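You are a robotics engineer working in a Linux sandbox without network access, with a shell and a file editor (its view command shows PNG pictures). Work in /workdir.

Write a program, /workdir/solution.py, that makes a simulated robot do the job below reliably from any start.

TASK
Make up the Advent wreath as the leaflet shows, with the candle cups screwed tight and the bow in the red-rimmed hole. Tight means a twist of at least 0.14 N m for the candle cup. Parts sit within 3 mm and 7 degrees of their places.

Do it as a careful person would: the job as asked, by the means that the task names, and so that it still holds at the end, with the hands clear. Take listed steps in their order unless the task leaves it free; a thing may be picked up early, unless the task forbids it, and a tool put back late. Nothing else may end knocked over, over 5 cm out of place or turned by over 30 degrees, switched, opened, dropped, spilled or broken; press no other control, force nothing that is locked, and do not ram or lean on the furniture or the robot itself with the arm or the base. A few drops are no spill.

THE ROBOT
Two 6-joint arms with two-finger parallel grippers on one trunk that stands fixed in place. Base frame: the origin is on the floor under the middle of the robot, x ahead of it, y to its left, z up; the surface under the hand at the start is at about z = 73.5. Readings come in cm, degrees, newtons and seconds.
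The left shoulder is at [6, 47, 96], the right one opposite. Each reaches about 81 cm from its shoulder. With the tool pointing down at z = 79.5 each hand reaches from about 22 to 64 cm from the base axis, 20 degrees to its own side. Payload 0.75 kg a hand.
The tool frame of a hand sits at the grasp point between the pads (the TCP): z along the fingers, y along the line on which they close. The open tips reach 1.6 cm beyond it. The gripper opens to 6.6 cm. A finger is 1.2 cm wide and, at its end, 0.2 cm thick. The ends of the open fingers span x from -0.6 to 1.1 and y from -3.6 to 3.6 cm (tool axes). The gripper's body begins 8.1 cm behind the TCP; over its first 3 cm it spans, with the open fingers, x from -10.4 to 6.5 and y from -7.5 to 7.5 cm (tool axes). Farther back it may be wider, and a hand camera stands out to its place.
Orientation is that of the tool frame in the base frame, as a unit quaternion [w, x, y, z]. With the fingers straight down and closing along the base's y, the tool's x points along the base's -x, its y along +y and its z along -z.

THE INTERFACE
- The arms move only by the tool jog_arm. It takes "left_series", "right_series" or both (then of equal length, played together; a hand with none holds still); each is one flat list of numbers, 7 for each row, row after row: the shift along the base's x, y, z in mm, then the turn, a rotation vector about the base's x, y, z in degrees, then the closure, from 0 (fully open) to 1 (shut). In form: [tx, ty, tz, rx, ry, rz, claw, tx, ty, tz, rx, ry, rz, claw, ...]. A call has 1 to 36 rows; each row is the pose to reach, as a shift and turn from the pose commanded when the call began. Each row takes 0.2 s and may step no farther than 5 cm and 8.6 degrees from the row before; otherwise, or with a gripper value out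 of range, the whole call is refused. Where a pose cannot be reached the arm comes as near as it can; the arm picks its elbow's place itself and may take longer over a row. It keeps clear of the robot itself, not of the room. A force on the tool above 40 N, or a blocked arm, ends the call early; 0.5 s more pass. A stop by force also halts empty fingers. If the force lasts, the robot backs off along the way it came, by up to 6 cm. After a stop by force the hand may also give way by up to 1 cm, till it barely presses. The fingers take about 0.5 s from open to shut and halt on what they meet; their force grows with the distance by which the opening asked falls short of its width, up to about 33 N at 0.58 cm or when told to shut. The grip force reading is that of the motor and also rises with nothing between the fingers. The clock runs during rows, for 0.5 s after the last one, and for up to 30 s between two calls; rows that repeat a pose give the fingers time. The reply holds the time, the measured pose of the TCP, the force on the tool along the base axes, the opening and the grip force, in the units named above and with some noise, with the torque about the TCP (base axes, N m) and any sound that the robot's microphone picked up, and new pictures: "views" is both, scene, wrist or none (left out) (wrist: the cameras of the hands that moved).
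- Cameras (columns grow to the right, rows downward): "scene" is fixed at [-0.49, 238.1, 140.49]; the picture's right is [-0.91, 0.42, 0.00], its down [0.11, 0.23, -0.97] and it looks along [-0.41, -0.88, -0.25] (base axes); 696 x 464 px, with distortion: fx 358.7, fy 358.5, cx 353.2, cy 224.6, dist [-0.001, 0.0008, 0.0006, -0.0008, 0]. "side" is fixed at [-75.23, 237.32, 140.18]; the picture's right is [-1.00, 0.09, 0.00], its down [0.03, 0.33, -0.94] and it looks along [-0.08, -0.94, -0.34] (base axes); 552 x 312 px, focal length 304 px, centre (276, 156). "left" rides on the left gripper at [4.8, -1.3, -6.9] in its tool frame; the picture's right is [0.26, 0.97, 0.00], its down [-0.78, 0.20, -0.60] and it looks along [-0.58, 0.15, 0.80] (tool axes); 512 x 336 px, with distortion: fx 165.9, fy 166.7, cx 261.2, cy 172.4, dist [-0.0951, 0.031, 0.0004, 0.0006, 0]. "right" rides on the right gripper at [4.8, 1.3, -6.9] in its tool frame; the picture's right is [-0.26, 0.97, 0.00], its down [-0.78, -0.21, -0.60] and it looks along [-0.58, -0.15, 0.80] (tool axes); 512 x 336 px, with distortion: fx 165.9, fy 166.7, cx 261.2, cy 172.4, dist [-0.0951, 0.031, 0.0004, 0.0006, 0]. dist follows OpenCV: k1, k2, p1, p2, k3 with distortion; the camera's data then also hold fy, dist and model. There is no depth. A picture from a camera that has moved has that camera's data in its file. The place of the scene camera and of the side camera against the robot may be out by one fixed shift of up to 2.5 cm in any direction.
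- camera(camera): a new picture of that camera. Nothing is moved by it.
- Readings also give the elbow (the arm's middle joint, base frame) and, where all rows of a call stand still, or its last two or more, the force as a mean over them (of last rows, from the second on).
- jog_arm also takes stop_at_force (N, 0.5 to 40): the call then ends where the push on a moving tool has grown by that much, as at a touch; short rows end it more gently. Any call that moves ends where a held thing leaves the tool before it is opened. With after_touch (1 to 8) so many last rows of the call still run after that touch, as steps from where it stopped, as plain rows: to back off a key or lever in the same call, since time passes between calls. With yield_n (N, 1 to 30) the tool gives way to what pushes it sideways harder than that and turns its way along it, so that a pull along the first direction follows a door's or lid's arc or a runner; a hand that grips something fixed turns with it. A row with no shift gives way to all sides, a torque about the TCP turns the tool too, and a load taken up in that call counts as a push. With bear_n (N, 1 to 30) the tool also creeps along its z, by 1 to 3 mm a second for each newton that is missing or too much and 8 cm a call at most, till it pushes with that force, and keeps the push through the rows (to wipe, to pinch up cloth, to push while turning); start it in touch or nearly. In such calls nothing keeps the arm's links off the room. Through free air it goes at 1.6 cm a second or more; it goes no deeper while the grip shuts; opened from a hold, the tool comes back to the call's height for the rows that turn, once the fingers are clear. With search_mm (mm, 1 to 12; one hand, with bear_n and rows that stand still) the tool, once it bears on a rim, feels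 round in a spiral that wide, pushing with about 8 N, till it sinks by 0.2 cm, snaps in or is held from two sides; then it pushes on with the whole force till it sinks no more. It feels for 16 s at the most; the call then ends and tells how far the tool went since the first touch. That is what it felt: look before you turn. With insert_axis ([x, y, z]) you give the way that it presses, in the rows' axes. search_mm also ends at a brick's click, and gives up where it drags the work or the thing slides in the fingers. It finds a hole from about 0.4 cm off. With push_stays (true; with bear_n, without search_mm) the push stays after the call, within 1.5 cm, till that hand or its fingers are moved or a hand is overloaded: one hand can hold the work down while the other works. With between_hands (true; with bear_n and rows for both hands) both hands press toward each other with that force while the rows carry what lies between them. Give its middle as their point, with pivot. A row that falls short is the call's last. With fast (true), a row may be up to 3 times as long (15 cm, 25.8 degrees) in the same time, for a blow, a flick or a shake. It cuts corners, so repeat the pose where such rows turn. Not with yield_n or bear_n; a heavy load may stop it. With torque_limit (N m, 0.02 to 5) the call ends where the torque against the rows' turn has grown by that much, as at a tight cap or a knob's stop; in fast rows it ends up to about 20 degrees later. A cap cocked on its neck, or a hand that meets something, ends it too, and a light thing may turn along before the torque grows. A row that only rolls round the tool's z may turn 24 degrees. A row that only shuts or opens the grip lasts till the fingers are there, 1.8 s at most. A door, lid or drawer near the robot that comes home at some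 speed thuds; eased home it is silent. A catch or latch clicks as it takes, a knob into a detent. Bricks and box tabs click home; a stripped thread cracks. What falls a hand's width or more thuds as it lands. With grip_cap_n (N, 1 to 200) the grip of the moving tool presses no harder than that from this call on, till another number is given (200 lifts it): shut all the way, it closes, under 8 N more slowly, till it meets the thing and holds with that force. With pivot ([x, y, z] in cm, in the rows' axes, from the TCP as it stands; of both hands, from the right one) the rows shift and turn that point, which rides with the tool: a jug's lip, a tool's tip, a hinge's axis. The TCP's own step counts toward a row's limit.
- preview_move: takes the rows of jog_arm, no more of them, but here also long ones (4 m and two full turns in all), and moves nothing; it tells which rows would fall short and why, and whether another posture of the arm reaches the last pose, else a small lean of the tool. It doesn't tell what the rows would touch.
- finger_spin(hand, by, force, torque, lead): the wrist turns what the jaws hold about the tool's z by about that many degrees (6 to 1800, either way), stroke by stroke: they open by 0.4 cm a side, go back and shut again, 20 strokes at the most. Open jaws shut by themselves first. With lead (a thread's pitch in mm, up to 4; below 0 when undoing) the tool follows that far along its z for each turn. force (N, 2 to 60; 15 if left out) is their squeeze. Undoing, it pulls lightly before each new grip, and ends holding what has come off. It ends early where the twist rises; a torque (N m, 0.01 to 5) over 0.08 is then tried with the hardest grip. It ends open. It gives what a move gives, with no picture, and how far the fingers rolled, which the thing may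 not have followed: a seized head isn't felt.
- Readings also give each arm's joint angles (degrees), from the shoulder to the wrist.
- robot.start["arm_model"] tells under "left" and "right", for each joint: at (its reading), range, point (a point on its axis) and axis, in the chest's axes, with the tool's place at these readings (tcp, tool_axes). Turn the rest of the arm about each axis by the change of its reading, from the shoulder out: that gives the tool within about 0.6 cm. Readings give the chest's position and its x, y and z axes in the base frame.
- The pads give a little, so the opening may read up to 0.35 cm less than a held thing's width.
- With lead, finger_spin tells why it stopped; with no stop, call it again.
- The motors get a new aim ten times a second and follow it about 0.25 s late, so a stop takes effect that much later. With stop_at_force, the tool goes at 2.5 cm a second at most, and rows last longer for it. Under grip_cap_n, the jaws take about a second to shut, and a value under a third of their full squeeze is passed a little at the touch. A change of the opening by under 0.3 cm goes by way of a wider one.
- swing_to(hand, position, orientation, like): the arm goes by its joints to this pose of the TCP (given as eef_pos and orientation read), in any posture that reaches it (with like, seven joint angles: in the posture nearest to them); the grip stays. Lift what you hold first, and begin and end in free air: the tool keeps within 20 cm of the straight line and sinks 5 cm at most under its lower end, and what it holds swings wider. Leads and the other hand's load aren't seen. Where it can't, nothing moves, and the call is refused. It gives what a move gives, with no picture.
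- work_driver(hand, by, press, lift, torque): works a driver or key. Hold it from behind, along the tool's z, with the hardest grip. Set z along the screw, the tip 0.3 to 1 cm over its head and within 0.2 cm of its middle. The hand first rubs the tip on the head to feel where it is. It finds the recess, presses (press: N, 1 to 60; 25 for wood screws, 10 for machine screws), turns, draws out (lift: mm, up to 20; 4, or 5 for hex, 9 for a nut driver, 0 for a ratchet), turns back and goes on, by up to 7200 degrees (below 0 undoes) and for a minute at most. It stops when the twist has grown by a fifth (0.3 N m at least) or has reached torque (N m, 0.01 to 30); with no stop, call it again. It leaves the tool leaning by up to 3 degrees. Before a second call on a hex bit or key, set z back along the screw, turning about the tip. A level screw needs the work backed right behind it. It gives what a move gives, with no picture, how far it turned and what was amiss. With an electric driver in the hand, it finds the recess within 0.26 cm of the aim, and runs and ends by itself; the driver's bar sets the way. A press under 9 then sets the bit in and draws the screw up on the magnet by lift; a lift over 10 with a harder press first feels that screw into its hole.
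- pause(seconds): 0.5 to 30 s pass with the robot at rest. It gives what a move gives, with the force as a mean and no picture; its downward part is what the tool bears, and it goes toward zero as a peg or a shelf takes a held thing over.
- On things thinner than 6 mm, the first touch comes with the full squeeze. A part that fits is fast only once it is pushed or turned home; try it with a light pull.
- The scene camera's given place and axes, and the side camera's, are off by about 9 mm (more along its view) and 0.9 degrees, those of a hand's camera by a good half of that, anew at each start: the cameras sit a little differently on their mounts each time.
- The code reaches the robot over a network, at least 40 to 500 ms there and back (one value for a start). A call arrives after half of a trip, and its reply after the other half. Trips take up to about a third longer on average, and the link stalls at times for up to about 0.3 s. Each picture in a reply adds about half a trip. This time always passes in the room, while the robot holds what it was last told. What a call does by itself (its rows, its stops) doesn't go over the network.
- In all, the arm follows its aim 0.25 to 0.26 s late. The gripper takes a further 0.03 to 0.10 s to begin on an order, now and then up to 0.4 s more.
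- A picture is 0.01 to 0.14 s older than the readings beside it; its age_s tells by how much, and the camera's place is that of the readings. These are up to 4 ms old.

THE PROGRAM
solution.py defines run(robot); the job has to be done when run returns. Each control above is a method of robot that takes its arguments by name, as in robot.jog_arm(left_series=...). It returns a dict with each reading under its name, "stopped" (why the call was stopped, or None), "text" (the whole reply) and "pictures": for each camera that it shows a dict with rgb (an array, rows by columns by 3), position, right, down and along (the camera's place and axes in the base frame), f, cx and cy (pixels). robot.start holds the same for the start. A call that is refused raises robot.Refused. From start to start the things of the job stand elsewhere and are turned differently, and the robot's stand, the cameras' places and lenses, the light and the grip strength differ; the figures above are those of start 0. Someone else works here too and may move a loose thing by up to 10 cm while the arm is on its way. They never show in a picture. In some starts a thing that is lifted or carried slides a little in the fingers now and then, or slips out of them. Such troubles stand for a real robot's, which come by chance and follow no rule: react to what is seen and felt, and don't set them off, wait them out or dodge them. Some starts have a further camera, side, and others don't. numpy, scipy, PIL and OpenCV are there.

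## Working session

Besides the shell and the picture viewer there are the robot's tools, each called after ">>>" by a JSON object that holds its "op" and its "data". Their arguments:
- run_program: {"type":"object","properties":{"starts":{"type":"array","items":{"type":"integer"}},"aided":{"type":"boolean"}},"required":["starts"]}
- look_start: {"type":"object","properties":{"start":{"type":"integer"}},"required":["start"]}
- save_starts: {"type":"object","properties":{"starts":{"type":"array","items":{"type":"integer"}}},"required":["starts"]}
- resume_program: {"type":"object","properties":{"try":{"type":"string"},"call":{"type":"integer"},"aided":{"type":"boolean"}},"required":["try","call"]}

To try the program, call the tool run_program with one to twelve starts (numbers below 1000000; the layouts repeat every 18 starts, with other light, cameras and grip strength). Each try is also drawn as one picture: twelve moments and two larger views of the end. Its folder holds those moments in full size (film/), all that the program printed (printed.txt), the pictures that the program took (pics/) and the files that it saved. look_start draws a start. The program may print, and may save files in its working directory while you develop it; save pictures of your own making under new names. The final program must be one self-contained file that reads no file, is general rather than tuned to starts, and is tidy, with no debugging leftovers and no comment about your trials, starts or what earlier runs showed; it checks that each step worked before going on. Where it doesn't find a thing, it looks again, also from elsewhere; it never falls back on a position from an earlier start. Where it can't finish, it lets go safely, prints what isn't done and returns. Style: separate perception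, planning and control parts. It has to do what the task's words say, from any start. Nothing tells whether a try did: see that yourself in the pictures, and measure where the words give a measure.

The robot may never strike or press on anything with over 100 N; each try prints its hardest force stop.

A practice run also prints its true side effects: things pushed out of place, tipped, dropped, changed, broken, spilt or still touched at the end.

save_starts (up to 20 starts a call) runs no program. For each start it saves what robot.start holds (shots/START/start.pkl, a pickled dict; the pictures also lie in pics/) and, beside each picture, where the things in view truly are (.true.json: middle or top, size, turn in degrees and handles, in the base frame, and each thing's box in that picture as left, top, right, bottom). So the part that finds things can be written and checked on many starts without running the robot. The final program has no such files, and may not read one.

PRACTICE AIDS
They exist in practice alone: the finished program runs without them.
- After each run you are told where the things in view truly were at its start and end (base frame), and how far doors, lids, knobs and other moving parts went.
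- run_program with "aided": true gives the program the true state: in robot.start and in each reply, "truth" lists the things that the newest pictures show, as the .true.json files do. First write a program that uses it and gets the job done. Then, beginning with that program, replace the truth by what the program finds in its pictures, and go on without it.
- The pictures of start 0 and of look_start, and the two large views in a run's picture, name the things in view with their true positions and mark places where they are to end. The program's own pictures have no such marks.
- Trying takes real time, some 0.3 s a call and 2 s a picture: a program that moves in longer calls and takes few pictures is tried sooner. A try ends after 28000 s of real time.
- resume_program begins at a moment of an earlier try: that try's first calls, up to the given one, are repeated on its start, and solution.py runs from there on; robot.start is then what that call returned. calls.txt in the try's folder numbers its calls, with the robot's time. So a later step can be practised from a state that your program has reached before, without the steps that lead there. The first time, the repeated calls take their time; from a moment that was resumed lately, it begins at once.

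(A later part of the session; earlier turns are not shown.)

```bash
cd /workdir; cat runs/008_start0/dev.log | tail -n +17 | grep -v -E '^(left_|right_|chest)' | cut -c1-600
```

```text
at cup 21 [38.08 14.16 77.8 ] t=53.8 stop=None F=[0.7, -1.4, 2.5] T=[0.07, 0.09, 0.06] gap=4.6 gf=0.0 | 
grip 22 [38.09 14.21 77.76] t=56.1 stop=None F=[-1.5, 0.7, 5.1] T=[-0.16, 0.02, 0.07] gap=2.6 gf=12.7 | 
lift 23 [38.02 14.44 85.41] t=58.3 stop=None F=[0.8, 0.4, -5.5] T=[-0.01, -0.12, -0.15] gap=2.6 gf=12.2 | 
over 25 [32.92  3.4  82.78] t=61.5 stop=None F=[1.1, -1.0, 2.8] T=[0.1, 0.05, -0.03] gap=2.6 gf=12.6 | 
[ 0.08 -0.1   5.27]
search 26 [32.54  3.59 80.78] t=73.9 stop=stopped in row 6 (left hand): it sank and bears again, or is held from two sides; the commanded pose is now the measured one F=[-1.7, 2.4, -0.2] T=[-0.08, -0.12, 0.03] gap=2.54 gf=14.8 | the left tool went since the first touch: [-0.61, 0.34, -0.81] / stopped in row 6 (left hand): it sank and bears again, or is held from two sides; the commanded pose is now the measured one
[-0.3   0.09  3.26]
spin 28 [33.16  3.62 79.3 ] t=141.8 stop=None F=[4.7, -5.5, 1.1] T=[0.06, 0.14, -0.03] gap=6.6 gf=0.1 | fingers rolled: 173.0 / strokes: 5
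[0.32 0.12 1.79] [  58.71   42.35   77.45   -2.31   58.73 -175.41]
spin 30 [32.21  3.02 79.41] t=173.9 stop=the force on the tool changed by as much as was asked; the commanded pose is now the measured one F=[0.6, -1.9, -0.1] T=[-0.29, -0.04, 0.01] gap=6.58 gf=0.0 | stopped: the force on the tool changed by as much as was asked; the commanded pose is now the measured one / fingers rolled: 0.0 / strokes: 0
[-0.64 -0.48  1.9 ] [  60.64   43.08   75.85   -4.21   60.92 -175.21]
time: 173.9
stopped: the force on the tool changed by as much as was asked; the commanded pose is now the measured one
fingers rolled: 0.0
strokes: 0
Traceback (most recent call last):
  File "solution.py", line 612, in run
    try: exp(robot)
         ~~~^^^^^^^
  File "solution.py", line 621, in exp
    goto(arms,s,p+[0,0,8],R); slide(arms,s,p,R,pace=0.4,picture=True); st('at cup',arms.reply)
    ~~~~^^^^^^^^^^^^^^^^^^^^
  File "solution.py", line 594, in goto
    return arms.follow({s:[q]},**kw)
           ~~~~~~~~~~~^^^^^^^^^^^^^^
  File "solution.py", line 536, in follow
    if self.take(self.robot.jog_arm(**series, **options))["stopped"]:
                 ~~~~~~~~~~~~~~~~~~^^^^^^^^^^^^^^^^^^^^^
  File "solution.py", line 581, in g
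    r=f(**kw); s.log.append((n,kw,r)); return r
Refused: row 1 steps farther than a row can; nothing moved
```

```bash
cd /workdir; ls; ls src dev runs; wc -l src/*.py dev/*.py; cat src/10_geometry.py
```

```text
dev
pics
runs
shots
solution.py
src
start0
view
dev:
build.py
cal1.py
cal2.py
cal3.py
cal4.py
cal5.py
e1.py
e2.py
fr.py
kin.py
lib0.py
lst.py
mont.py
rec.py
rep.py
sheet.py
sol.py
t1.py
t2.py

runs:
002_start1
003_start0
004_start0
004_start1
004_start2
005_start2
006_start0
007_start0
008_start0

src:
10_geometry.py
30_calibration.py
60_control.py
  188 src/10_geometry.py
  234 src/30_calibration.py
  146 src/60_control.py
    5 dev/build.py
   59 dev/cal1.py
   42 dev/cal2.py
   48 dev/cal3.py
   37 dev/cal4.py
   16 dev/cal5.py
   33 dev/e1.py
   28 dev/e2.py
   21 dev/fr.py
   24 dev/kin.py
   34 dev/lib0.py
    6 dev/lst.py
   15 dev/mont.py
   45 dev/rec.py
   28 dev/rep.py
   18 dev/sheet.py
  568 dev/sol.py
   14 dev/t1.py
   14 dev/t2.py
 1623 total
import itertools

import cv2
import numpy as np
from scipy import ndimage, optimize
from scipy.spatial.transform import Rotation

# Lengths are in cm and angles in degrees throughout.

# ======================================================================
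# Geometry
# ======================================================================

SIDES = ("left", "right")
UP = np.array([0.0, 0.0, 1.0])
RAD = np.pi / 180


def other(side):
    return "right" if side == "left" else "left"


def norm(v):
    return np.linalg.norm(v, axis=-1)


def unit(v):
    v = np.asarray(v, float)
    return v / np.maximum(norm(v), 1e-12)[..., None]


def turn(vector):
    """Rotation matrix of a rotation vector."""
    return cv2.Rodrigues(np.asarray(vector, float) * RAD)[0]


def turn_vector(matrix):
    return Rotation.from_matrix(matrix).as_rotvec() / RAD


def angle_between(a, b):
    return np.arccos(np.clip(np.sum(unit(a) * unit(b), axis=-1), -1, 1)) / RAD


def heading(azimuth):
    return np.array([np.cos(azimuth * RAD), np.sin(azimuth * RAD), 0.0])


def azimuth_of(v):
    return np.arctan2(v[1], v[0]) / RAD


def wrap(angle):
    return (angle + 180) % 360 - 180


def skew(v):
    return np.array([[0, -v[2], v[1]], [v[2], 0, -v[0]], [-v[1], v[0], 0]])


def about_y(angle):
    c, s = np.cos(angle * RAD), np.sin(angle * RAD)
    return np.array([[c, 0, s], [0, 1, 0], [-s, 0, c]])


def about_z(angle):
    c, s = np.cos(angle * RAD), np.sin(angle * RAD)
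    return np.array([[c, -s, 0], [s, c, 0], [0, 0, 1]])


def tool_axes(azimuth, lean=0.0):
    """Fingers down, leaning towards the azimuth; the camera sits behind them and looks that way."""
    return about_z(azimuth) @ about_y(180 - lean)


def basis(axis):
    """Two unit vectors square to an axis and to each other."""
    helper = UP if abs(axis[2]) < 0.9 else np.array([1.0, 0, 0])
    first = unit(np.cross(helper, axis))
    return first, np.cross(axis, first)


class Kinematics:
    """One arm: base yaw, shoulder, elbow and a spherical wrist."""

    MOVING = [0, 1, 3, 4, 5, 6]
    UPPER = np.array([5.955, 0.0, 30.0])
    FORE = 30.0
    HAND = 19.975

    def __init__(self, start, side):
        model = start["arm_model"][side]
        self.shoulder = np.array(start["chest position"]) + model["point"][1]
        self.sense = np.sign(model["axis"][0][2])
        self.limits = np.array(model["range"], float)[self.MOVING]

    def chain(self, q):
        """Tool place and axes, and a point and the axis of each joint."""
        base = about_z(self.sense * q[0])
        upper = base @ about_y(q[1])
        fore = upper @ about_y(q[2])
        rolled = fore @ about_z(self.sense * q[3])
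        pitched = rolled @ about_y(q[4])
        axes = pitched @ about_z(self.sense * q[5])
        elbow = self.shoulder + upper @ self.UPPER
        wrist = elbow + fore[:, 2] * self.FORE
        points = np.array([self.shoulder, self.shoulder, elbow, wrist, wrist, wrist])
        spins = np.array([self.sense * UP, base[:, 1], base[:, 1], self.sense * fore[:, 2],
                          rolled[:, 1], self.sense * axes[:, 2]])
        return wrist + axes[:, 2] * self.HAND, axes, points, spins

    def forward(self, q):
        return self.chain(q)[:2]

    def inverse(self, place, axes):
        """Joint angles with the elbow up and the wrist bent down, or None out of reach."""
        reach = place - axes[:, 2] * self.HAND - self.shoulder
        out, span, upper = np.hypot(reach[0], reach[1]), norm(reach), norm(self.UPPER)
        cosine = (span ** 2 - upper ** 2 - self.FORE ** 2) / (2 * upper * self.FORE)
        if abs(cosine) > 1:
            return None
        bend = np.arccos(cosine)
        crook = np.arctan2(self.UPPER[0], self.UPPER[2])
        lead = np.arctan2(self.FORE * np.sin(bend), upper + self.FORE * cosine)
        yaw = azimuth_of(reach)
        shoulder = (np.arctan2(out, reach[2]) - lead - crook) / RAD
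        elbow = (bend + crook) / RAD
        m = (about_z(yaw) @ about_y(shoulder + elbow)).T @ axes
        pitch = np.arccos(np.clip(m[2, 2], -1, 1)) / RAD
        roll, spin = np.arctan2(m[1, 2], m[0, 2]) / RAD, np.arctan2(m[2, 1], -m[2, 0]) / RAD
        return np.array([self.sense * yaw, shoulder, elbow, self.sense * roll, pitch, self.sense * spin])

    def load(self, q):
        """Rough torque (N m) of the arm's own weight on the shoulder and the elbow."""
        _, axes, points, spins = self.chain(q)
        elbow, wrist = points[2], points[3]
        weights = np.array([8.0, 7.2, 6.6])
        centres = np.array([0.3 * self.shoulder + 0.7 * elbow, 0.38 * elbow + 0.62 * wrist,
                            wrist + 9 * axes[:, 2]])
        outward = np.cross(spins[1], UP)
        return np.array([weights @ ((centres - self.shoulder) @ outward),
                         weights[1:] @ ((centres[1:] - elbow) @ outward)]) / 100


class View:
    """A hand camera's picture together with the joint readings it was taken at."""

    def __init__(self, picture, side, joints, gap):
        self.rgb, self.side, self.joints, self.gap = picture["rgb"], side, joints, gap
        self.focal = np.array([picture["f"], picture.get("fy", picture["f"])])
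        self.centre = np.array([picture["cx"], picture["cy"]])
        self.dist = np.array(picture.get("dist", np.zeros(5)), float)
        self.height, self.width = self.rgb.shape[:2]
        self.place = np.array(picture["position"], float)
        self.axes = Rotation.from_matrix(
            np.array([picture["right"], picture["down"], picture["along"]]).T).as_matrix()
        self.tool = None

    def project(self, points):
        """Pixels of points; those behind the camera land far outside the picture."""
        local = (np.asarray(points, float) - self.place) @ self.axes
        flat = local[..., :2] / np.maximum(local[..., 2:], 1e-3)
        x, y = flat[..., 0], flat[..., 1]
        k1, k2, p1, p2, k3 = self.dist
        r2 = np.minimum(x * x + y * y, 1e3)
        scale = 1 + r2 * (k1 + r2 * (k2 + r2 * k3))
        bent = np.stack([x * scale + 2 * p1 * x * y + p2 * (r2 + 2 * x * x),
                         y * scale + 2 * p2 * x * y + p1 * (r2 + 2 * y * y)], axis=-1)
        return bent * self.focal + self.centre

    def flatten(self, pixels):
        """Undistorted coordinates on the plane one unit ahead of the camera."""
        matrix = np.array([[self.focal[0], 0, self.centre[0]], [0, self.focal[1], self.centre[1]], [0, 0, 1]])
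        pixels = np.asarray(pixels, float)
        flat = cv2.undistortPointsIter(pixels.reshape(-1, 1, 2), matrix, self.dist, None, None, (3, 30, 1e-6))
        return flat.reshape(pixels.shape)

    def rays(self, pixels):
        flat = self.flatten(pixels)
        return unit(np.concatenate([flat, np.ones_like(flat[..., :1])], axis=-1)) @ self.axes.T

    def on_level(self, pixels, z):
        rays = self.rays(pixels)
        return self.place + rays * ((z - self.place[2]) / np.minimum(rays[..., 2:], -1e-3))

    def inside(self, pixels, margin=0):
        x, y = pixels[..., 0], pixels[..., 1]
        return (x >= margin) & (x <= self.width - 1 - margin) & (y >= margin) & (y <= self.height - 1 - margin)
```

```bash
cd /workdir; cat src/30_calibration.py src/60_control.py
```

```text
# ======================================================================
# Perception: the wreath, and the arms' true geometry measured against it
# ======================================================================

RING = 12.0
# Each site of the wreath: its bearing from the back as the leaflet draws it, and its mark.
SITES = [(180, "red"), (135, "stud"), (112, "hole"), (90, "hole"), (68, "hole"), (45, "stud"), (12, "hole"),
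         (-12, "hole"), (-45, "stud"), (-68, "hole"), (-90, "hole"), (-112, "hole"), (-135, "stud")]
BEARINGS = np.array([bearing for bearing, _ in SITES], float)


def green_mask(rgb):
    r, g, b = np.moveaxis(rgb.astype(np.float32), -1, 0)
    return (g > 1.1 * r + 2) & (g > 1.05 * b)


def find_marks(view):
    """Rims and washers: bright patches enclosed by green. Returns (pixel, kind) pairs."""
    image = view.rgb.astype(np.float32)
    labels, _ = ndimage.label(~ndimage.binary_closing(green_mask(view.rgb)))
    marks = []
    for index, box in enumerate(ndimage.find_objects(labels), 1):
        rows, columns = box
        if min(rows.start, columns.start) < 3 or rows.stop > view.height - 3 or columns.stop > view.width - 3:
            continue
        box = np.s_[rows.start - 2:rows.stop + 2, columns.start - 2:columns.stop + 2]
        patch, blob = image[box], labels[box] == index
        if not 14 <= blob.sum() <= 2500:
            continue
        pixels = patch[blob]
        bright = pixels[pixels[:, 0] >= np.percentile(pixels[:, 0], 80)].mean(axis=0)
        if bright[0] < 90:
            continue
        kind = "red" if bright[0] > 1.6 * bright[1] else "hole" if bright[0] > 1.18 * bright[2] else "stud"
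        level = patch[..., 0] - (0.5 * patch[..., 1] if kind == "red" else 0)
        fine = cv2.resize(level * ndimage.binary_dilation(blob), None, fx=4, fy=4, interpolation=cv2.INTER_CUBIC)
        points = np.argwhere(fine > 0.6 * np.percentile(level[blob], 85))[:, ::-1]
        if len(points) < 50:
            continue
        outline = (cv2.convexHull(points.astype(np.int32))[:, 0] + 0.5) / 4 - 0.5
        marks.append((outline + [box[1].start, box[0].start], kind))
    return marks


def mark_centre(view, outline):
    """The pixel of a level disc's true centre, and the disc's widths along its two axes."""
    flat = view.on_level(outline, view.place[2] - 10)[:, :2] - view.place[:2]
    moments = cv2.moments(flat.astype(np.float32))
    area = max(moments["m00"], 1e-9)
    centre = np.array([moments["m10"], moments["m01"]]) / area
    spread = np.linalg.eigvalsh([[moments["mu20"], moments["mu11"]], [moments["mu11"], moments["mu02"]]]) / area
    return view.project(view.place + np.append(centre, -10)), 4 * np.sqrt(np.maximum(spread, 0)) / 10


class Calibration:
    """Joint zero errors, camera mounts and the wreath's pose, fitted to the marks seen so far."""

    WREATH = slice(0, 4)
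    PER_ARM = 14
    ARM_SPREAD = np.r_[2, 2, 2, 5, 2, 2, 0.1, 0.2, [0.5] * 3, [0.5] * 3]
    JOINT_NOISE = 0.1
    PIXEL_NOISE = 0.2

    def __init__(self, kinematics, table_z):
        self.kinematics = kinematics
        self.mounts = {}
        self.sightings = []
        self.found = False
        self.prior = np.zeros(4 + 2 * self.PER_ARM)
        self.prior[2] = table_z + 4.0
        self.spread = np.r_[50, 50, 1.0, 90, self.ARM_SPREAD, self.ARM_SPREAD]
        self.values = self.prior.copy()
        self.information = np.diag(self.spread ** -2.0)

    def first(self, side):
        return 4 + self.PER_ARM * SIDES.index(side)

    def joint_error(self, side, q):
        """What the true joint angles have more than the readings."""
        own = self.values[self.first(side):]
        error = own[:6].copy()
        error[1:3] += own[6:8] * self.kinematics[side].load(q)
        return error

    def mount(self, side):
        own = self.values[self.first(side):]
        place, axes = self.mounts[side]
        return place + own[8:11], turn(own[11:14]) @ axes

    def sites(self):
        x, y, z, yaw = self.values[self.WREATH]
        return np.array([x, y, z]) + RING * np.array([heading(bearing + yaw) for bearing in BEARINGS])

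    def locate(self, view, slack=0.0):
        """Give a view the camera's and the tool's true pose."""
        q = view.joints + self.joint_error(view.side, view.joints) + slack
        view.tool = place, axes = self.kinematics[view.side].forward(q)
        offset, tilt = self.mount(view.side)
        view.place, view.axes = place + axes @ offset, axes @ tilt
        return view

    def adopt(self, view):
        """Take the nominal mount from the first view of a hand and sharpen the joint readings of each."""
        arm = self.kinematics[view.side]
        place, axes = arm.forward(view.joints)
        offset, tilt = self.mounts.setdefault(view.side, (axes.T @ (view.place - place), axes.T @ view.axes))
        axes = view.axes @ tilt.T
        sharper = arm.inverse(view.place - axes @ offset, axes)
        if sharper is not None and np.abs(sharper - view.joints).max() < 0.15:
            view.joints = (view.joints + sharper) / 2
        return self.locate(view)

    def linearise(self, view, points):
        """Flat picture coordinates of points and their change with joints, own parameters and the points."""
        arm = self.kinematics[view.side]
        _, axes, pivots, spins = arm.chain(view.joints + self.joint_error(view.side, view.joints))
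        self.locate(view)
        local = (points - view.place) @ view.axes
        flat = local[:, :2] / local[:, 2:]
        by_local = np.concatenate([np.tile(np.eye(2), (len(points), 1, 1)), -flat[:, :, None]], axis=2)
        by_point = by_local / local[:, 2, None, None] @ view.axes.T
        by_joint = -by_point @ np.cross(spins, points[:, None] - pivots).transpose(0, 2, 1) * RAD
        by_tilt = by_point @ np.array([skew(v) for v in points - view.place]) @ axes * RAD
        by_own = np.concatenate([by_joint, by_joint[..., 1:3] * arm.load(view.joints), -by_point @ axes, by_tilt], 2)
        return flat, by_joint, by_own, by_point

    def equations(self, view, indices, seen):
        """Residuals in pixels of one view's marks, their Jacobian and that by the joints alone."""
        sites = self.sites()[indices]
        flat, by_joint, by_own, by_point = self.linearise(view, sites)
        jacobian = np.zeros((len(indices), 2, len(self.values)))
        jacobian[..., :3] = by_point
        jacobian[..., 3] = np.einsum("nij,nj->ni", by_point, np.cross(UP, sites - self.values[:3])) * RAD
        jacobian[..., self.first(view.side):self.first(view.side) + self.PER_ARM] = by_own
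        focal = view.focal[0]
        return (focal * (seen - flat).ravel(), focal * jacobian.reshape(-1, len(self.values)),
                focal * by_joint.reshape(-1, 6))

    def weigh(self, residual, by_joint):
        """Weights that allow for each view's own small joint slack and for stray marks."""
        noise = np.full(len(residual), self.PIXEL_NOISE)
        shared = self.JOINT_NOISE ** 2 * by_joint @ by_joint.T
        for _ in range(3):
            weight = np.linalg.inv(np.diag(noise ** 2) + shared)
            left = noise ** 2 * (weight @ residual)
            noise = self.PIXEL_NOISE * np.sqrt(1 + (left / (2 * self.PIXEL_NOISE)) ** 2)
        return weight

    def solve(self, rounds=2):
        for step in range(rounds):
            information = np.diag(self.spread ** -2.0)
            pull = information @ (self.prior - self.values)
            for view, indices, seen in self.sightings:
                residual, jacobian, by_joint = self.equations(view, indices, seen)
                settled = step >= rounds - 2
                weight = self.weigh(residual * settled, by_joint)
                if settled:
                    weight /= max(1.0, residual @ weight @ residual / (4 * len(residual)))
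                information += jacobian.T @ weight @ jacobian
                pull += jacobian.T @ weight @ residual
            self.values += np.linalg.solve(information, pull)
            self.information = information

    def recognise(self, view, pixels, kinds):
        """Match marks to sites by their pattern alone. Returns site index -> mark index."""
        flat = view.flatten(pixels)
        level = view.on_level(pixels, self.values[2])[:, :2] @ [1, 1j]
        ring = RING * np.exp(1j * BEARINGS * RAD)
        alike = np.array([[kind == mark or {kind, mark} == {"stud", "hole"} for _, mark in SITES] for kind in kinds])
        same = np.array([[kind == mark for _, mark in SITES] for kind in kinds])
        guesses = []
        for a, b in itertools.combinations(range(len(level)), 2):
            if abs(level[a] - level[b]) < 8:
                continue
            for i, j in itertools.product(np.flatnonzero(same[a]), np.flatnonzero(same[b])):
                gain = (level[a] - level[b]) / (ring[i] - ring[j]) if i != j else 0
                centre = level[a] - gain * ring[i]
                if not 0.8 < abs(gain) < 1.25:
                    continue
                if self.found and (abs(wrap(np.angle(gain) / RAD - self.values[3])) > 15
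                                   or abs(centre - self.values[:2] @ [1, 1j]) > 8):
                    continue
                apart = np.abs(level[:, None] - centre - gain * ring) + 9 * ~alike + 0.8 * ~same
                guesses.append((np.minimum(apart.min(axis=1), 2).sum(), apart))
        model = np.c_[ring.real, ring.imag, np.zeros(len(ring))]
        best = {}
        for _, apart in sorted(guesses, key=lambda guess: guess[0])[:12]:
            pairs = {site: mark for mark, site in enumerate(apart.argmin(axis=1))
                     if apart[mark, site] < 2 and apart[:, site].argmin() == mark}
            while len(pairs) >= max(6, len(best) + 1):
                points, seen = model[list(pairs)], flat[list(pairs.values())]
                _, spin, shift = cv2.solvePnP(points, seen, np.eye(3), None, flags=cv2.SOLVEPNP_SQPNP)
                error = norm(cv2.projectPoints(points, spin, shift, np.eye(3), None)[0][:, 0] - seen) * view.focal[0]
                if error.max() < 1.0:
                    best = pairs
                    break
                pairs.pop(list(pairs)[error.argmax()])
        return best

    def observe(self, view, bare=range(len(SITES))):
        """Use the marks in a view; bare lists the sites that nothing covers yet. Returns how many were used."""
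        pixels, kinds = [], []
        for outline, kind in find_marks(view):
            pixel, widths = mark_centre(view, outline)
            widths = widths * (view.place[2] - self.values[2])
            if 0.9 < widths[0] and widths[1] < min(2.9, 1.2 * widths[0] + 0.1):
                pixels.append(pixel)
                kinds.append(kind)
        if not pixels:
            return 0
        pixels = np.array(pixels)
        trained = sum(seen.side == view.side for seen, _, _ in self.sightings) >= 5
        if trained:
            apart = norm(view.on_level(pixels, self.values[2])[:, None] - self.sites())
            pairs = {site: apart[:, site].argmin() for site in bare if apart[:, site].min() < 0.9}
        else:
            pairs = self.recognise(view, pixels, kinds) if len(pixels) >= 6 else {}
        if not pairs:
            return 0
        indices, pixels = list(pairs), pixels[list(pairs.values())]
        if not self.found:
            level = view.on_level(pixels, self.values[2])[:, :2] @ [1, 1j]
            ring = RING * np.exp(1j * BEARINGS[indices] * RAD)
            yaw = np.angle(np.vdot(ring - ring.mean(), level - level.mean()))
            centre = level.mean() - ring.mean() * np.exp(1j * yaw)
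            self.values[[0, 1, 3]] = self.prior[[0, 1, 3]] = centre.real, centre.imag, yaw / RAD
            self.found = True
        self.sightings.append((view, indices, view.flatten(pixels)))
        self.solve(2 if trained else 5)
        residual, _, by_joint = self.equations(*self.sightings[-1])
        self.locate(view, self.JOINT_NOISE ** 2 * by_joint.T @ self.weigh(residual, by_joint) @ residual)
        return len(indices)


# ======================================================================
# Control: moving the arms in true coordinates
# ======================================================================

OPEN = 6.6


class Arms:
    """Turns true joint paths into rows, allowing for zero errors, sag and the joints' dead band."""

    SAG = np.array([0.17, 0.15])
    DEAD_BAND = np.array([0.28, 0.5, 0.4, 0.12, 0.12, 0.2])
    ROWS = 36

    def __init__(self, robot, kinematics, calibration):
        self.robot, self.kinematics, self.calibration = robot, kinematics, calibration
        self.reply = robot.start
        self.aim = {side: self.reading(side) for side in SIDES}
        self.claw = dict.fromkeys(SIDES, 0.0)

    def reading(self, side):
        """Joint readings, sharpened by the finer reading of the tool's place."""
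        q = np.array(self.reply[side + "_joint angles"], float)[Kinematics.MOVING]
        place, _, pivots, spins = self.kinematics[side].chain(q)
        jacobian = np.cross(spins, place - pivots).T * RAD
        miss = np.array(self.reply[side + "_eef_pos"]) - place
        return q + jacobian.T @ np.linalg.solve(jacobian @ jacobian.T + 0.1 * np.eye(3), miss)

    def joints(self, side):
        q = self.reading(side)
        return q + self.calibration.joint_error(side, q)

    def pose(self, side):
        return self.kinematics[side].forward(self.joints(side))

    def gap(self, side):
        return self.reply[side + "_finger_gap"]

    def force(self, side):
        return np.array(self.reply[side + "_wrist_force"])

    def sag(self, side, q):
        return np.r_[0, self.SAG * self.kinematics[side].load(q), 0, 0, 0]

    def take(self, reply):
        """Keep a reply and hold the idea of the commanded joints consistent with it."""
        self.reply = reply
        for side in SIDES:
            q = self.reading(side)
            rest = q - self.sag(side, q)
            room = self.DEAD_BAND + 0.35
            self.aim[side] = np.clip(self.aim[side], rest - room, rest + room)
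        return reply

    def views(self, reply=None):
        pictures = (reply or self.reply)["pictures"]
        return {side: self.calibration.adopt(View(pictures[side], side, self.reading(side), self.gap(side)))
                for side in SIDES if side in pictures}

    def look(self, side):
        reply = self.robot.camera(camera=side)
        if side + "_joint angles" in reply:
            self.take(reply)
        return self.views(reply)[side]

    def commands(self, side, path):
        """Commanded joints that bring the true joints along a path."""
        q = self.reading(side)
        slack = np.clip(self.aim[side] - q + self.sag(side, q), -self.DEAD_BAND - 0.35, self.DEAD_BAND + 0.35)
        commands = []
        for true in path:
            wanted = true - self.calibration.joint_error(side, true)
            step = wanted - q
            share = np.clip(np.abs(step) / 0.12, 0, 1)
            slack = slack + share * (np.sign(step) * self.DEAD_BAND - slack)
            q = wanted
            commands.append(q - self.sag(side, q) + slack)
        return commands

    def subdivide(self, side, commands, pace):
        """Add commands in between so that no row is longer than the pace allows."""
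        forward = self.kinematics[side].forward
        dense, previous = [], self.aim[side]
        for q in commands:
            fine = np.linspace(previous, q, 2 + int(np.abs(q - previous).max() / 2))
            poses = [forward(point) for point in fine]
            cost = np.cumsum([0] + [max(norm(b[0] - a[0]) / 4.5, norm(turn_vector(b[1] @ a[1].T)) / 7.8,
                                        np.abs(fine[1] - fine[0]).max() / 10) / pace
                                    for a, b in zip(poses, poses[1:])]) + 1e-6 * np.arange(len(fine))
            shares = np.interp(np.linspace(0, cost[-1], 1 + int(np.ceil(cost[-1])))[1:], cost,
                               np.linspace(0, 1, len(fine)))
            dense += [previous + share * (q - previous) for share in shares]
            previous = q
        return dense

    def follow(self, paths, pace=1.0, settle=1, picture=False, **options):
        """Run true joint paths, one for each hand given. Returns False if the move was stopped."""
        queue = {side: self.subdivide(side, self.commands(side, path), pace) for side, path in paths.items()}
        length = max(len(commands) for commands in queue.values()) + settle
        queue = {side: commands + commands[-1:] * (length - len(commands)) for side, commands in queue.items()}
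        for first in range(0, length, 20):
            series = {}
            for side, commands in queue.items():
                forward = self.kinematics[side].forward
                origin, axes = forward(self.aim[side])
                series[side + "_series"] = [
                    float(value) for place, turned in map(forward, commands[first:first + 20])
                    for value in (*(10 * (place - origin)), *turn_vector(turned @ axes.T), self.claw[side])]
                self.aim[side] = commands[first:first + 20][-1]
            if picture and first + 20 >= length:
                options["views"] = "wrist"
            if self.take(self.robot.jog_arm(**series, **options))["stopped"]:
                return False
        return True

    def line(self, side, place, axes=None, step=1.5):
        """True joint path along a straight line from the present pose, or None if it leaves the reach."""
        origin, start = self.pose(side)
        spin = np.zeros(3) if axes is None else turn_vector(axes @ start.T)
        count = int(np.ceil(max(norm(place - origin) / step, norm(spin) / 6, 1e-3)))
        path, previous = [], self.joints(side)
        for share in np.arange(1, count + 1) / count:
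            q = self.kinematics[side].inverse(origin + share * (place - origin), turn(share * spin) @ start)
            if q is None:
                return None
            previous = previous + wrap(q - previous)
            path.append(previous)
        return path

    def nudge(self, side, shift=(0, 0, 0), spin=(0, 0, 0), rows=1, hold=0, **options):
        """Plain rows from the commanded pose, for work in contact."""
        shift, spin = np.asarray(shift, float), np.asarray(spin, float)
        shares = np.minimum(np.arange(1, rows + hold + 1) / rows, 1)
        series = [float(value) for share in shares for value in (*(10 * share * shift), *(share * spin),
                                                                  self.claw[side])]
        place, axes = self.kinematics[side].forward(self.aim[side])
        aim = self.kinematics[side].inverse(place + shift, turn(spin) @ axes)
        if aim is not None:
            self.aim[side] = self.aim[side] + wrap(aim - self.aim[side])
        return self.take(self.robot.jog_arm(**{side + "_series": series}, **options))

    def set_gap(self, side, gap, hold=1, **options):
        self.claw[side] = float(np.clip(1 - gap / OPEN, 0, 1))
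        return self.nudge(side, hold=hold, **options)
```

```bash
cd /workdir/dev; cat rec.py e2.py rep.py build.py
```

```text
import pickle as _pk, traceback as _tb
np.set_printoptions(precision=2,suppress=True,linewidth=200)
_LOG=open('dev.log','w')
def log(*a): print(*a,file=_LOG,flush=True)
class Rec:
    def __init__(s,robot):
        s._r=robot; s.start=robot.start; s.Refused=robot.Refused; s.log=[('start',{},robot.start)]
    def __getattr__(s,n):
        f=getattr(s._r,n)
        def g(**kw):
            r=f(**kw); s.log.append((n,kw,r)); return r
        return g
    def dump(s): _pk.dump(s.log,open('log.pkl','wb'))
def brief(r,side):
    skip=('left_','right_','chest','time','left joints','right joints')
    return f"t={r.get('time')} stop={r['stopped']} F={r.get(side+'_wrist_force')} T={r.get(side+'_wrist_torque')} gap={r.get(side+'_finger_gap')} gf={r.get(side+'_grasp_force')} | "+' / '.join(l for l in r['text'].split('\n') if not l.startswith(skip))[:400]
def setup(robot,start=None):
    start=start or robot.start
    kin={s:Kinematics(start,s) for s in SIDES}; cal=Calibration(kin,73.5); arms=Arms(robot,kin,cal)
    return kin,cal,arms
def goto(arms,s,p,R,**kw):
    q=arms.kinematics[s].inverse(np.array(p,float),R)
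    if q is None: log('UNREACH',p); q=arms.joints(s)
    return arms.follow({s:[q]},**kw)
def slide(arms,s,p,R=None,**kw):
    return arms.follow({s:arms.line(s,np.array(p,float),R)},**kw)
def home(arms,s):
    sg=1 if s=='left' else -1
    goto(arms,s,[28,sg*36,102],tool_axes(0))
def calibrate(cal,arms):
    for v in arms.views().values(): cal.observe(v)
    c=cal.values[:3].copy()
    for s,sg in (('left',1),('right',-1)):
        home(arms,other(s)); arms.claw[s]=0.6
        for dx,dy,z,yaw,lean,roll in ((-5,8,98,0,0,0),(-5,8,96,-110,0,0),(-7,3,93,45,0,0),(-10,4,90,-30,20,0),(-2,-1,92,-50,28,0),(-6,14,94,0,0,-25),(-12,14,95,0,0,18)):
            goto(arms,s,[c[0]+dx,c[1]+sg*dy,z],about_z(sg*yaw)@turn([sg*roll,0,0])@tool_axes(0,lean),picture=True,settle=2)
            log(s,cal.observe(arms.views()[s]))
    home(arms,'right')
    log('cal',cal.values[:4],cal.values[4:].reshape(2,-1),[round(np.abs(cal.equations(*s)[0]).max(),1) for s in cal.sightings])
def run(robot):
    robot=Rec(robot)
    try: exp(robot)
    except Exception: log(_tb.format_exc()); print(_tb.format_exc()[-200:])
    finally: robot.dump()
def exp(robot):
    kin,cal,arms=setup(robot); calibrate(cal,arms); c=cal.values[:3].copy(); S=cal.sites(); s='left'
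    def st(tag,r): log(tag,len(robot.log)-1,arms.pose(s)[0],brief(r,s))
    for cup,site,off in (([38.0,14.2],1,[0,0,0]),([37.5,23.2],5,[0.25,0.1,0])):
        R=tool_axes(-45 if site==1 else -45, 0 if site==1 else 6)
        p=np.array([*cup,77.6]); arms.claw[s]=0.3
        goto(arms,s,p+[0,0,8],R); slide(arms,s,p,R,pace=0.4,picture=True); st('at cup',arms.reply)
        st('grip',arms.set_gap(s,0,hold=2,grip_cap_n=15))
        slide(arms,s,p+[0,0,8],R,picture=True); st('lift',arms.reply)
        t=S[site]+off
        goto(arms,s,t+[0,0,7.5],R); slide(arms,s,t+[0,0,4.9],R,pace=0.3,picture=True,settle=2); st('over',arms.reply); log(arms.pose(s)[0]-t)
        r=arms.nudge(s,hold=5,bear_n=6,search_mm=4); st('search',r); log(arms.pose(s)[0]-t)
        arms.look(s)
        for k in range(4):
            r=arms.take(robot.finger_spin(hand=s,by=720,force=15,torque=0.2,lead=1.25)); st('spin',r); log(arms.pose(s)[0]-t, arms.joints(s))
            arms.look(s)
            if r['stopped'] or 'twist' in r['text']: break
        log(r['text'])
        arms.claw[s]=0.3
        slide(arms,s,arms.pose(s)[0]+[0,0,6],picture=True)
    arms.claw['left']=1
    goto(arms,'left',c+[-3,3,10],tool_axes(-40)); slide(arms,'left',c+[-4,3,-0.5],tool_axes(-40),picture=True,settle=2)
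    for i in range(5):
        r=arms.nudge('left',[-1.2,0.3,0],rows=2); log(arms.pose('left')[0]-c,brief(r,'left'))
        if r['stopped']: break
    slide(arms,'left',c+[-3,3,-0.5],tool_axes(-40),picture=True,settle=2)
    slide(arms,'left',c+[-5,5,12],tool_axes(-40),picture=True,settle=2)
    v=arms.views()['left']; log(np.array([v.on_level(mark_centre(v,o)[0],c[2]) for o,k in find_marks(v)]).ravel()); log(S.ravel())
from sol import *
import pickle
np.set_printoptions(precision=2,suppress=True,linewidth=200)
def replay(run,upto=None,observe=True):
    L=pickle.load(open(f'/workdir/runs/{run}/log.pkl','rb')); st=L[0][2]
    kin={s:Kinematics(st,s) for s in SIDES}; cal=Calibration(kin,73.5)
    class R: start=st
    arms=Arms(R,kin,cal); V=[]
    for i,(n,kw,r) in enumerate(L):
        if 'left_eef_pos' in r: arms.reply=r
        for s,v in arms.views(r).items() if 'pictures' in r else []:
            v.i=i; v.reply=arms.reply; V.append(v)
            if observe and (upto is None or i<=upto): cal.observe(v)
    for v in V: cal.locate(v)
    return L,kin,cal,arms,V
def ortho(v,o,ex,ey,xr,yr,ppc=20,grid=1):
    xs=np.arange(xr[0],xr[1],1/ppc); ys=np.arange(yr[1],yr[0],-1/ppc)
    P=o+xs[None,:,None]*ex+ys[:,None,None]*ey; uv=v.project(P).astype(np.float32)
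    im=cv2.remap(v.rgb,uv[...,0],uv[...,1],cv2.INTER_CUBIC)[:,:,::-1].copy(); g=im.copy()
    if grid:
      for x in range(int(np.ceil(xr[0])),int(xr[1])+1,grid): cv2.line(g,(int((x-xr[0])*ppc),0),(int((x-xr[0])*ppc),9999),(0,0,255) if x==0 else (255,255,0) if x%5==0 else (255,0,0))
      for y in range(int(np.ceil(yr[0])),int(yr[1])+1,grid): cv2.line(g,(0,int((yr[1]-y)*ppc)),(9999,int((yr[1]-y)*ppc)),(0,0,255) if y==0 else (255,255,0) if y%5==0 else (255,0,0))
    return cv2.addWeighted(im,0.75,g,0.25,0)
def tile(ims,cols,out='/workdir/view/s.png'):
    h=max(i.shape[0] for i in ims); w=max(i.shape[1] for i in ims)
    ims=[cv2.copyMakeBorder(i,0,h-i.shape[0]+2,0,w-i.shape[1]+2,0) for i in ims]
    while len(ims)%cols: ims.append(np.zeros_like(ims[0]))
    cv2.imwrite(out,np.vstack([np.hstack(ims[i:i+cols]) for i in range(0,len(ims),cols)]))
import sys,glob
src=''.join(open(f).read() for f in sorted(glob.glob('/workdir/src/*.py')))
extra=''.join(open('/workdir/dev/'+f).read() for f in sys.argv[1:])
open('/workdir/dev/sol.py','w').write(src)
open('/workdir/solution.py','w').write(src+('\n'+extra if extra else ''))
```

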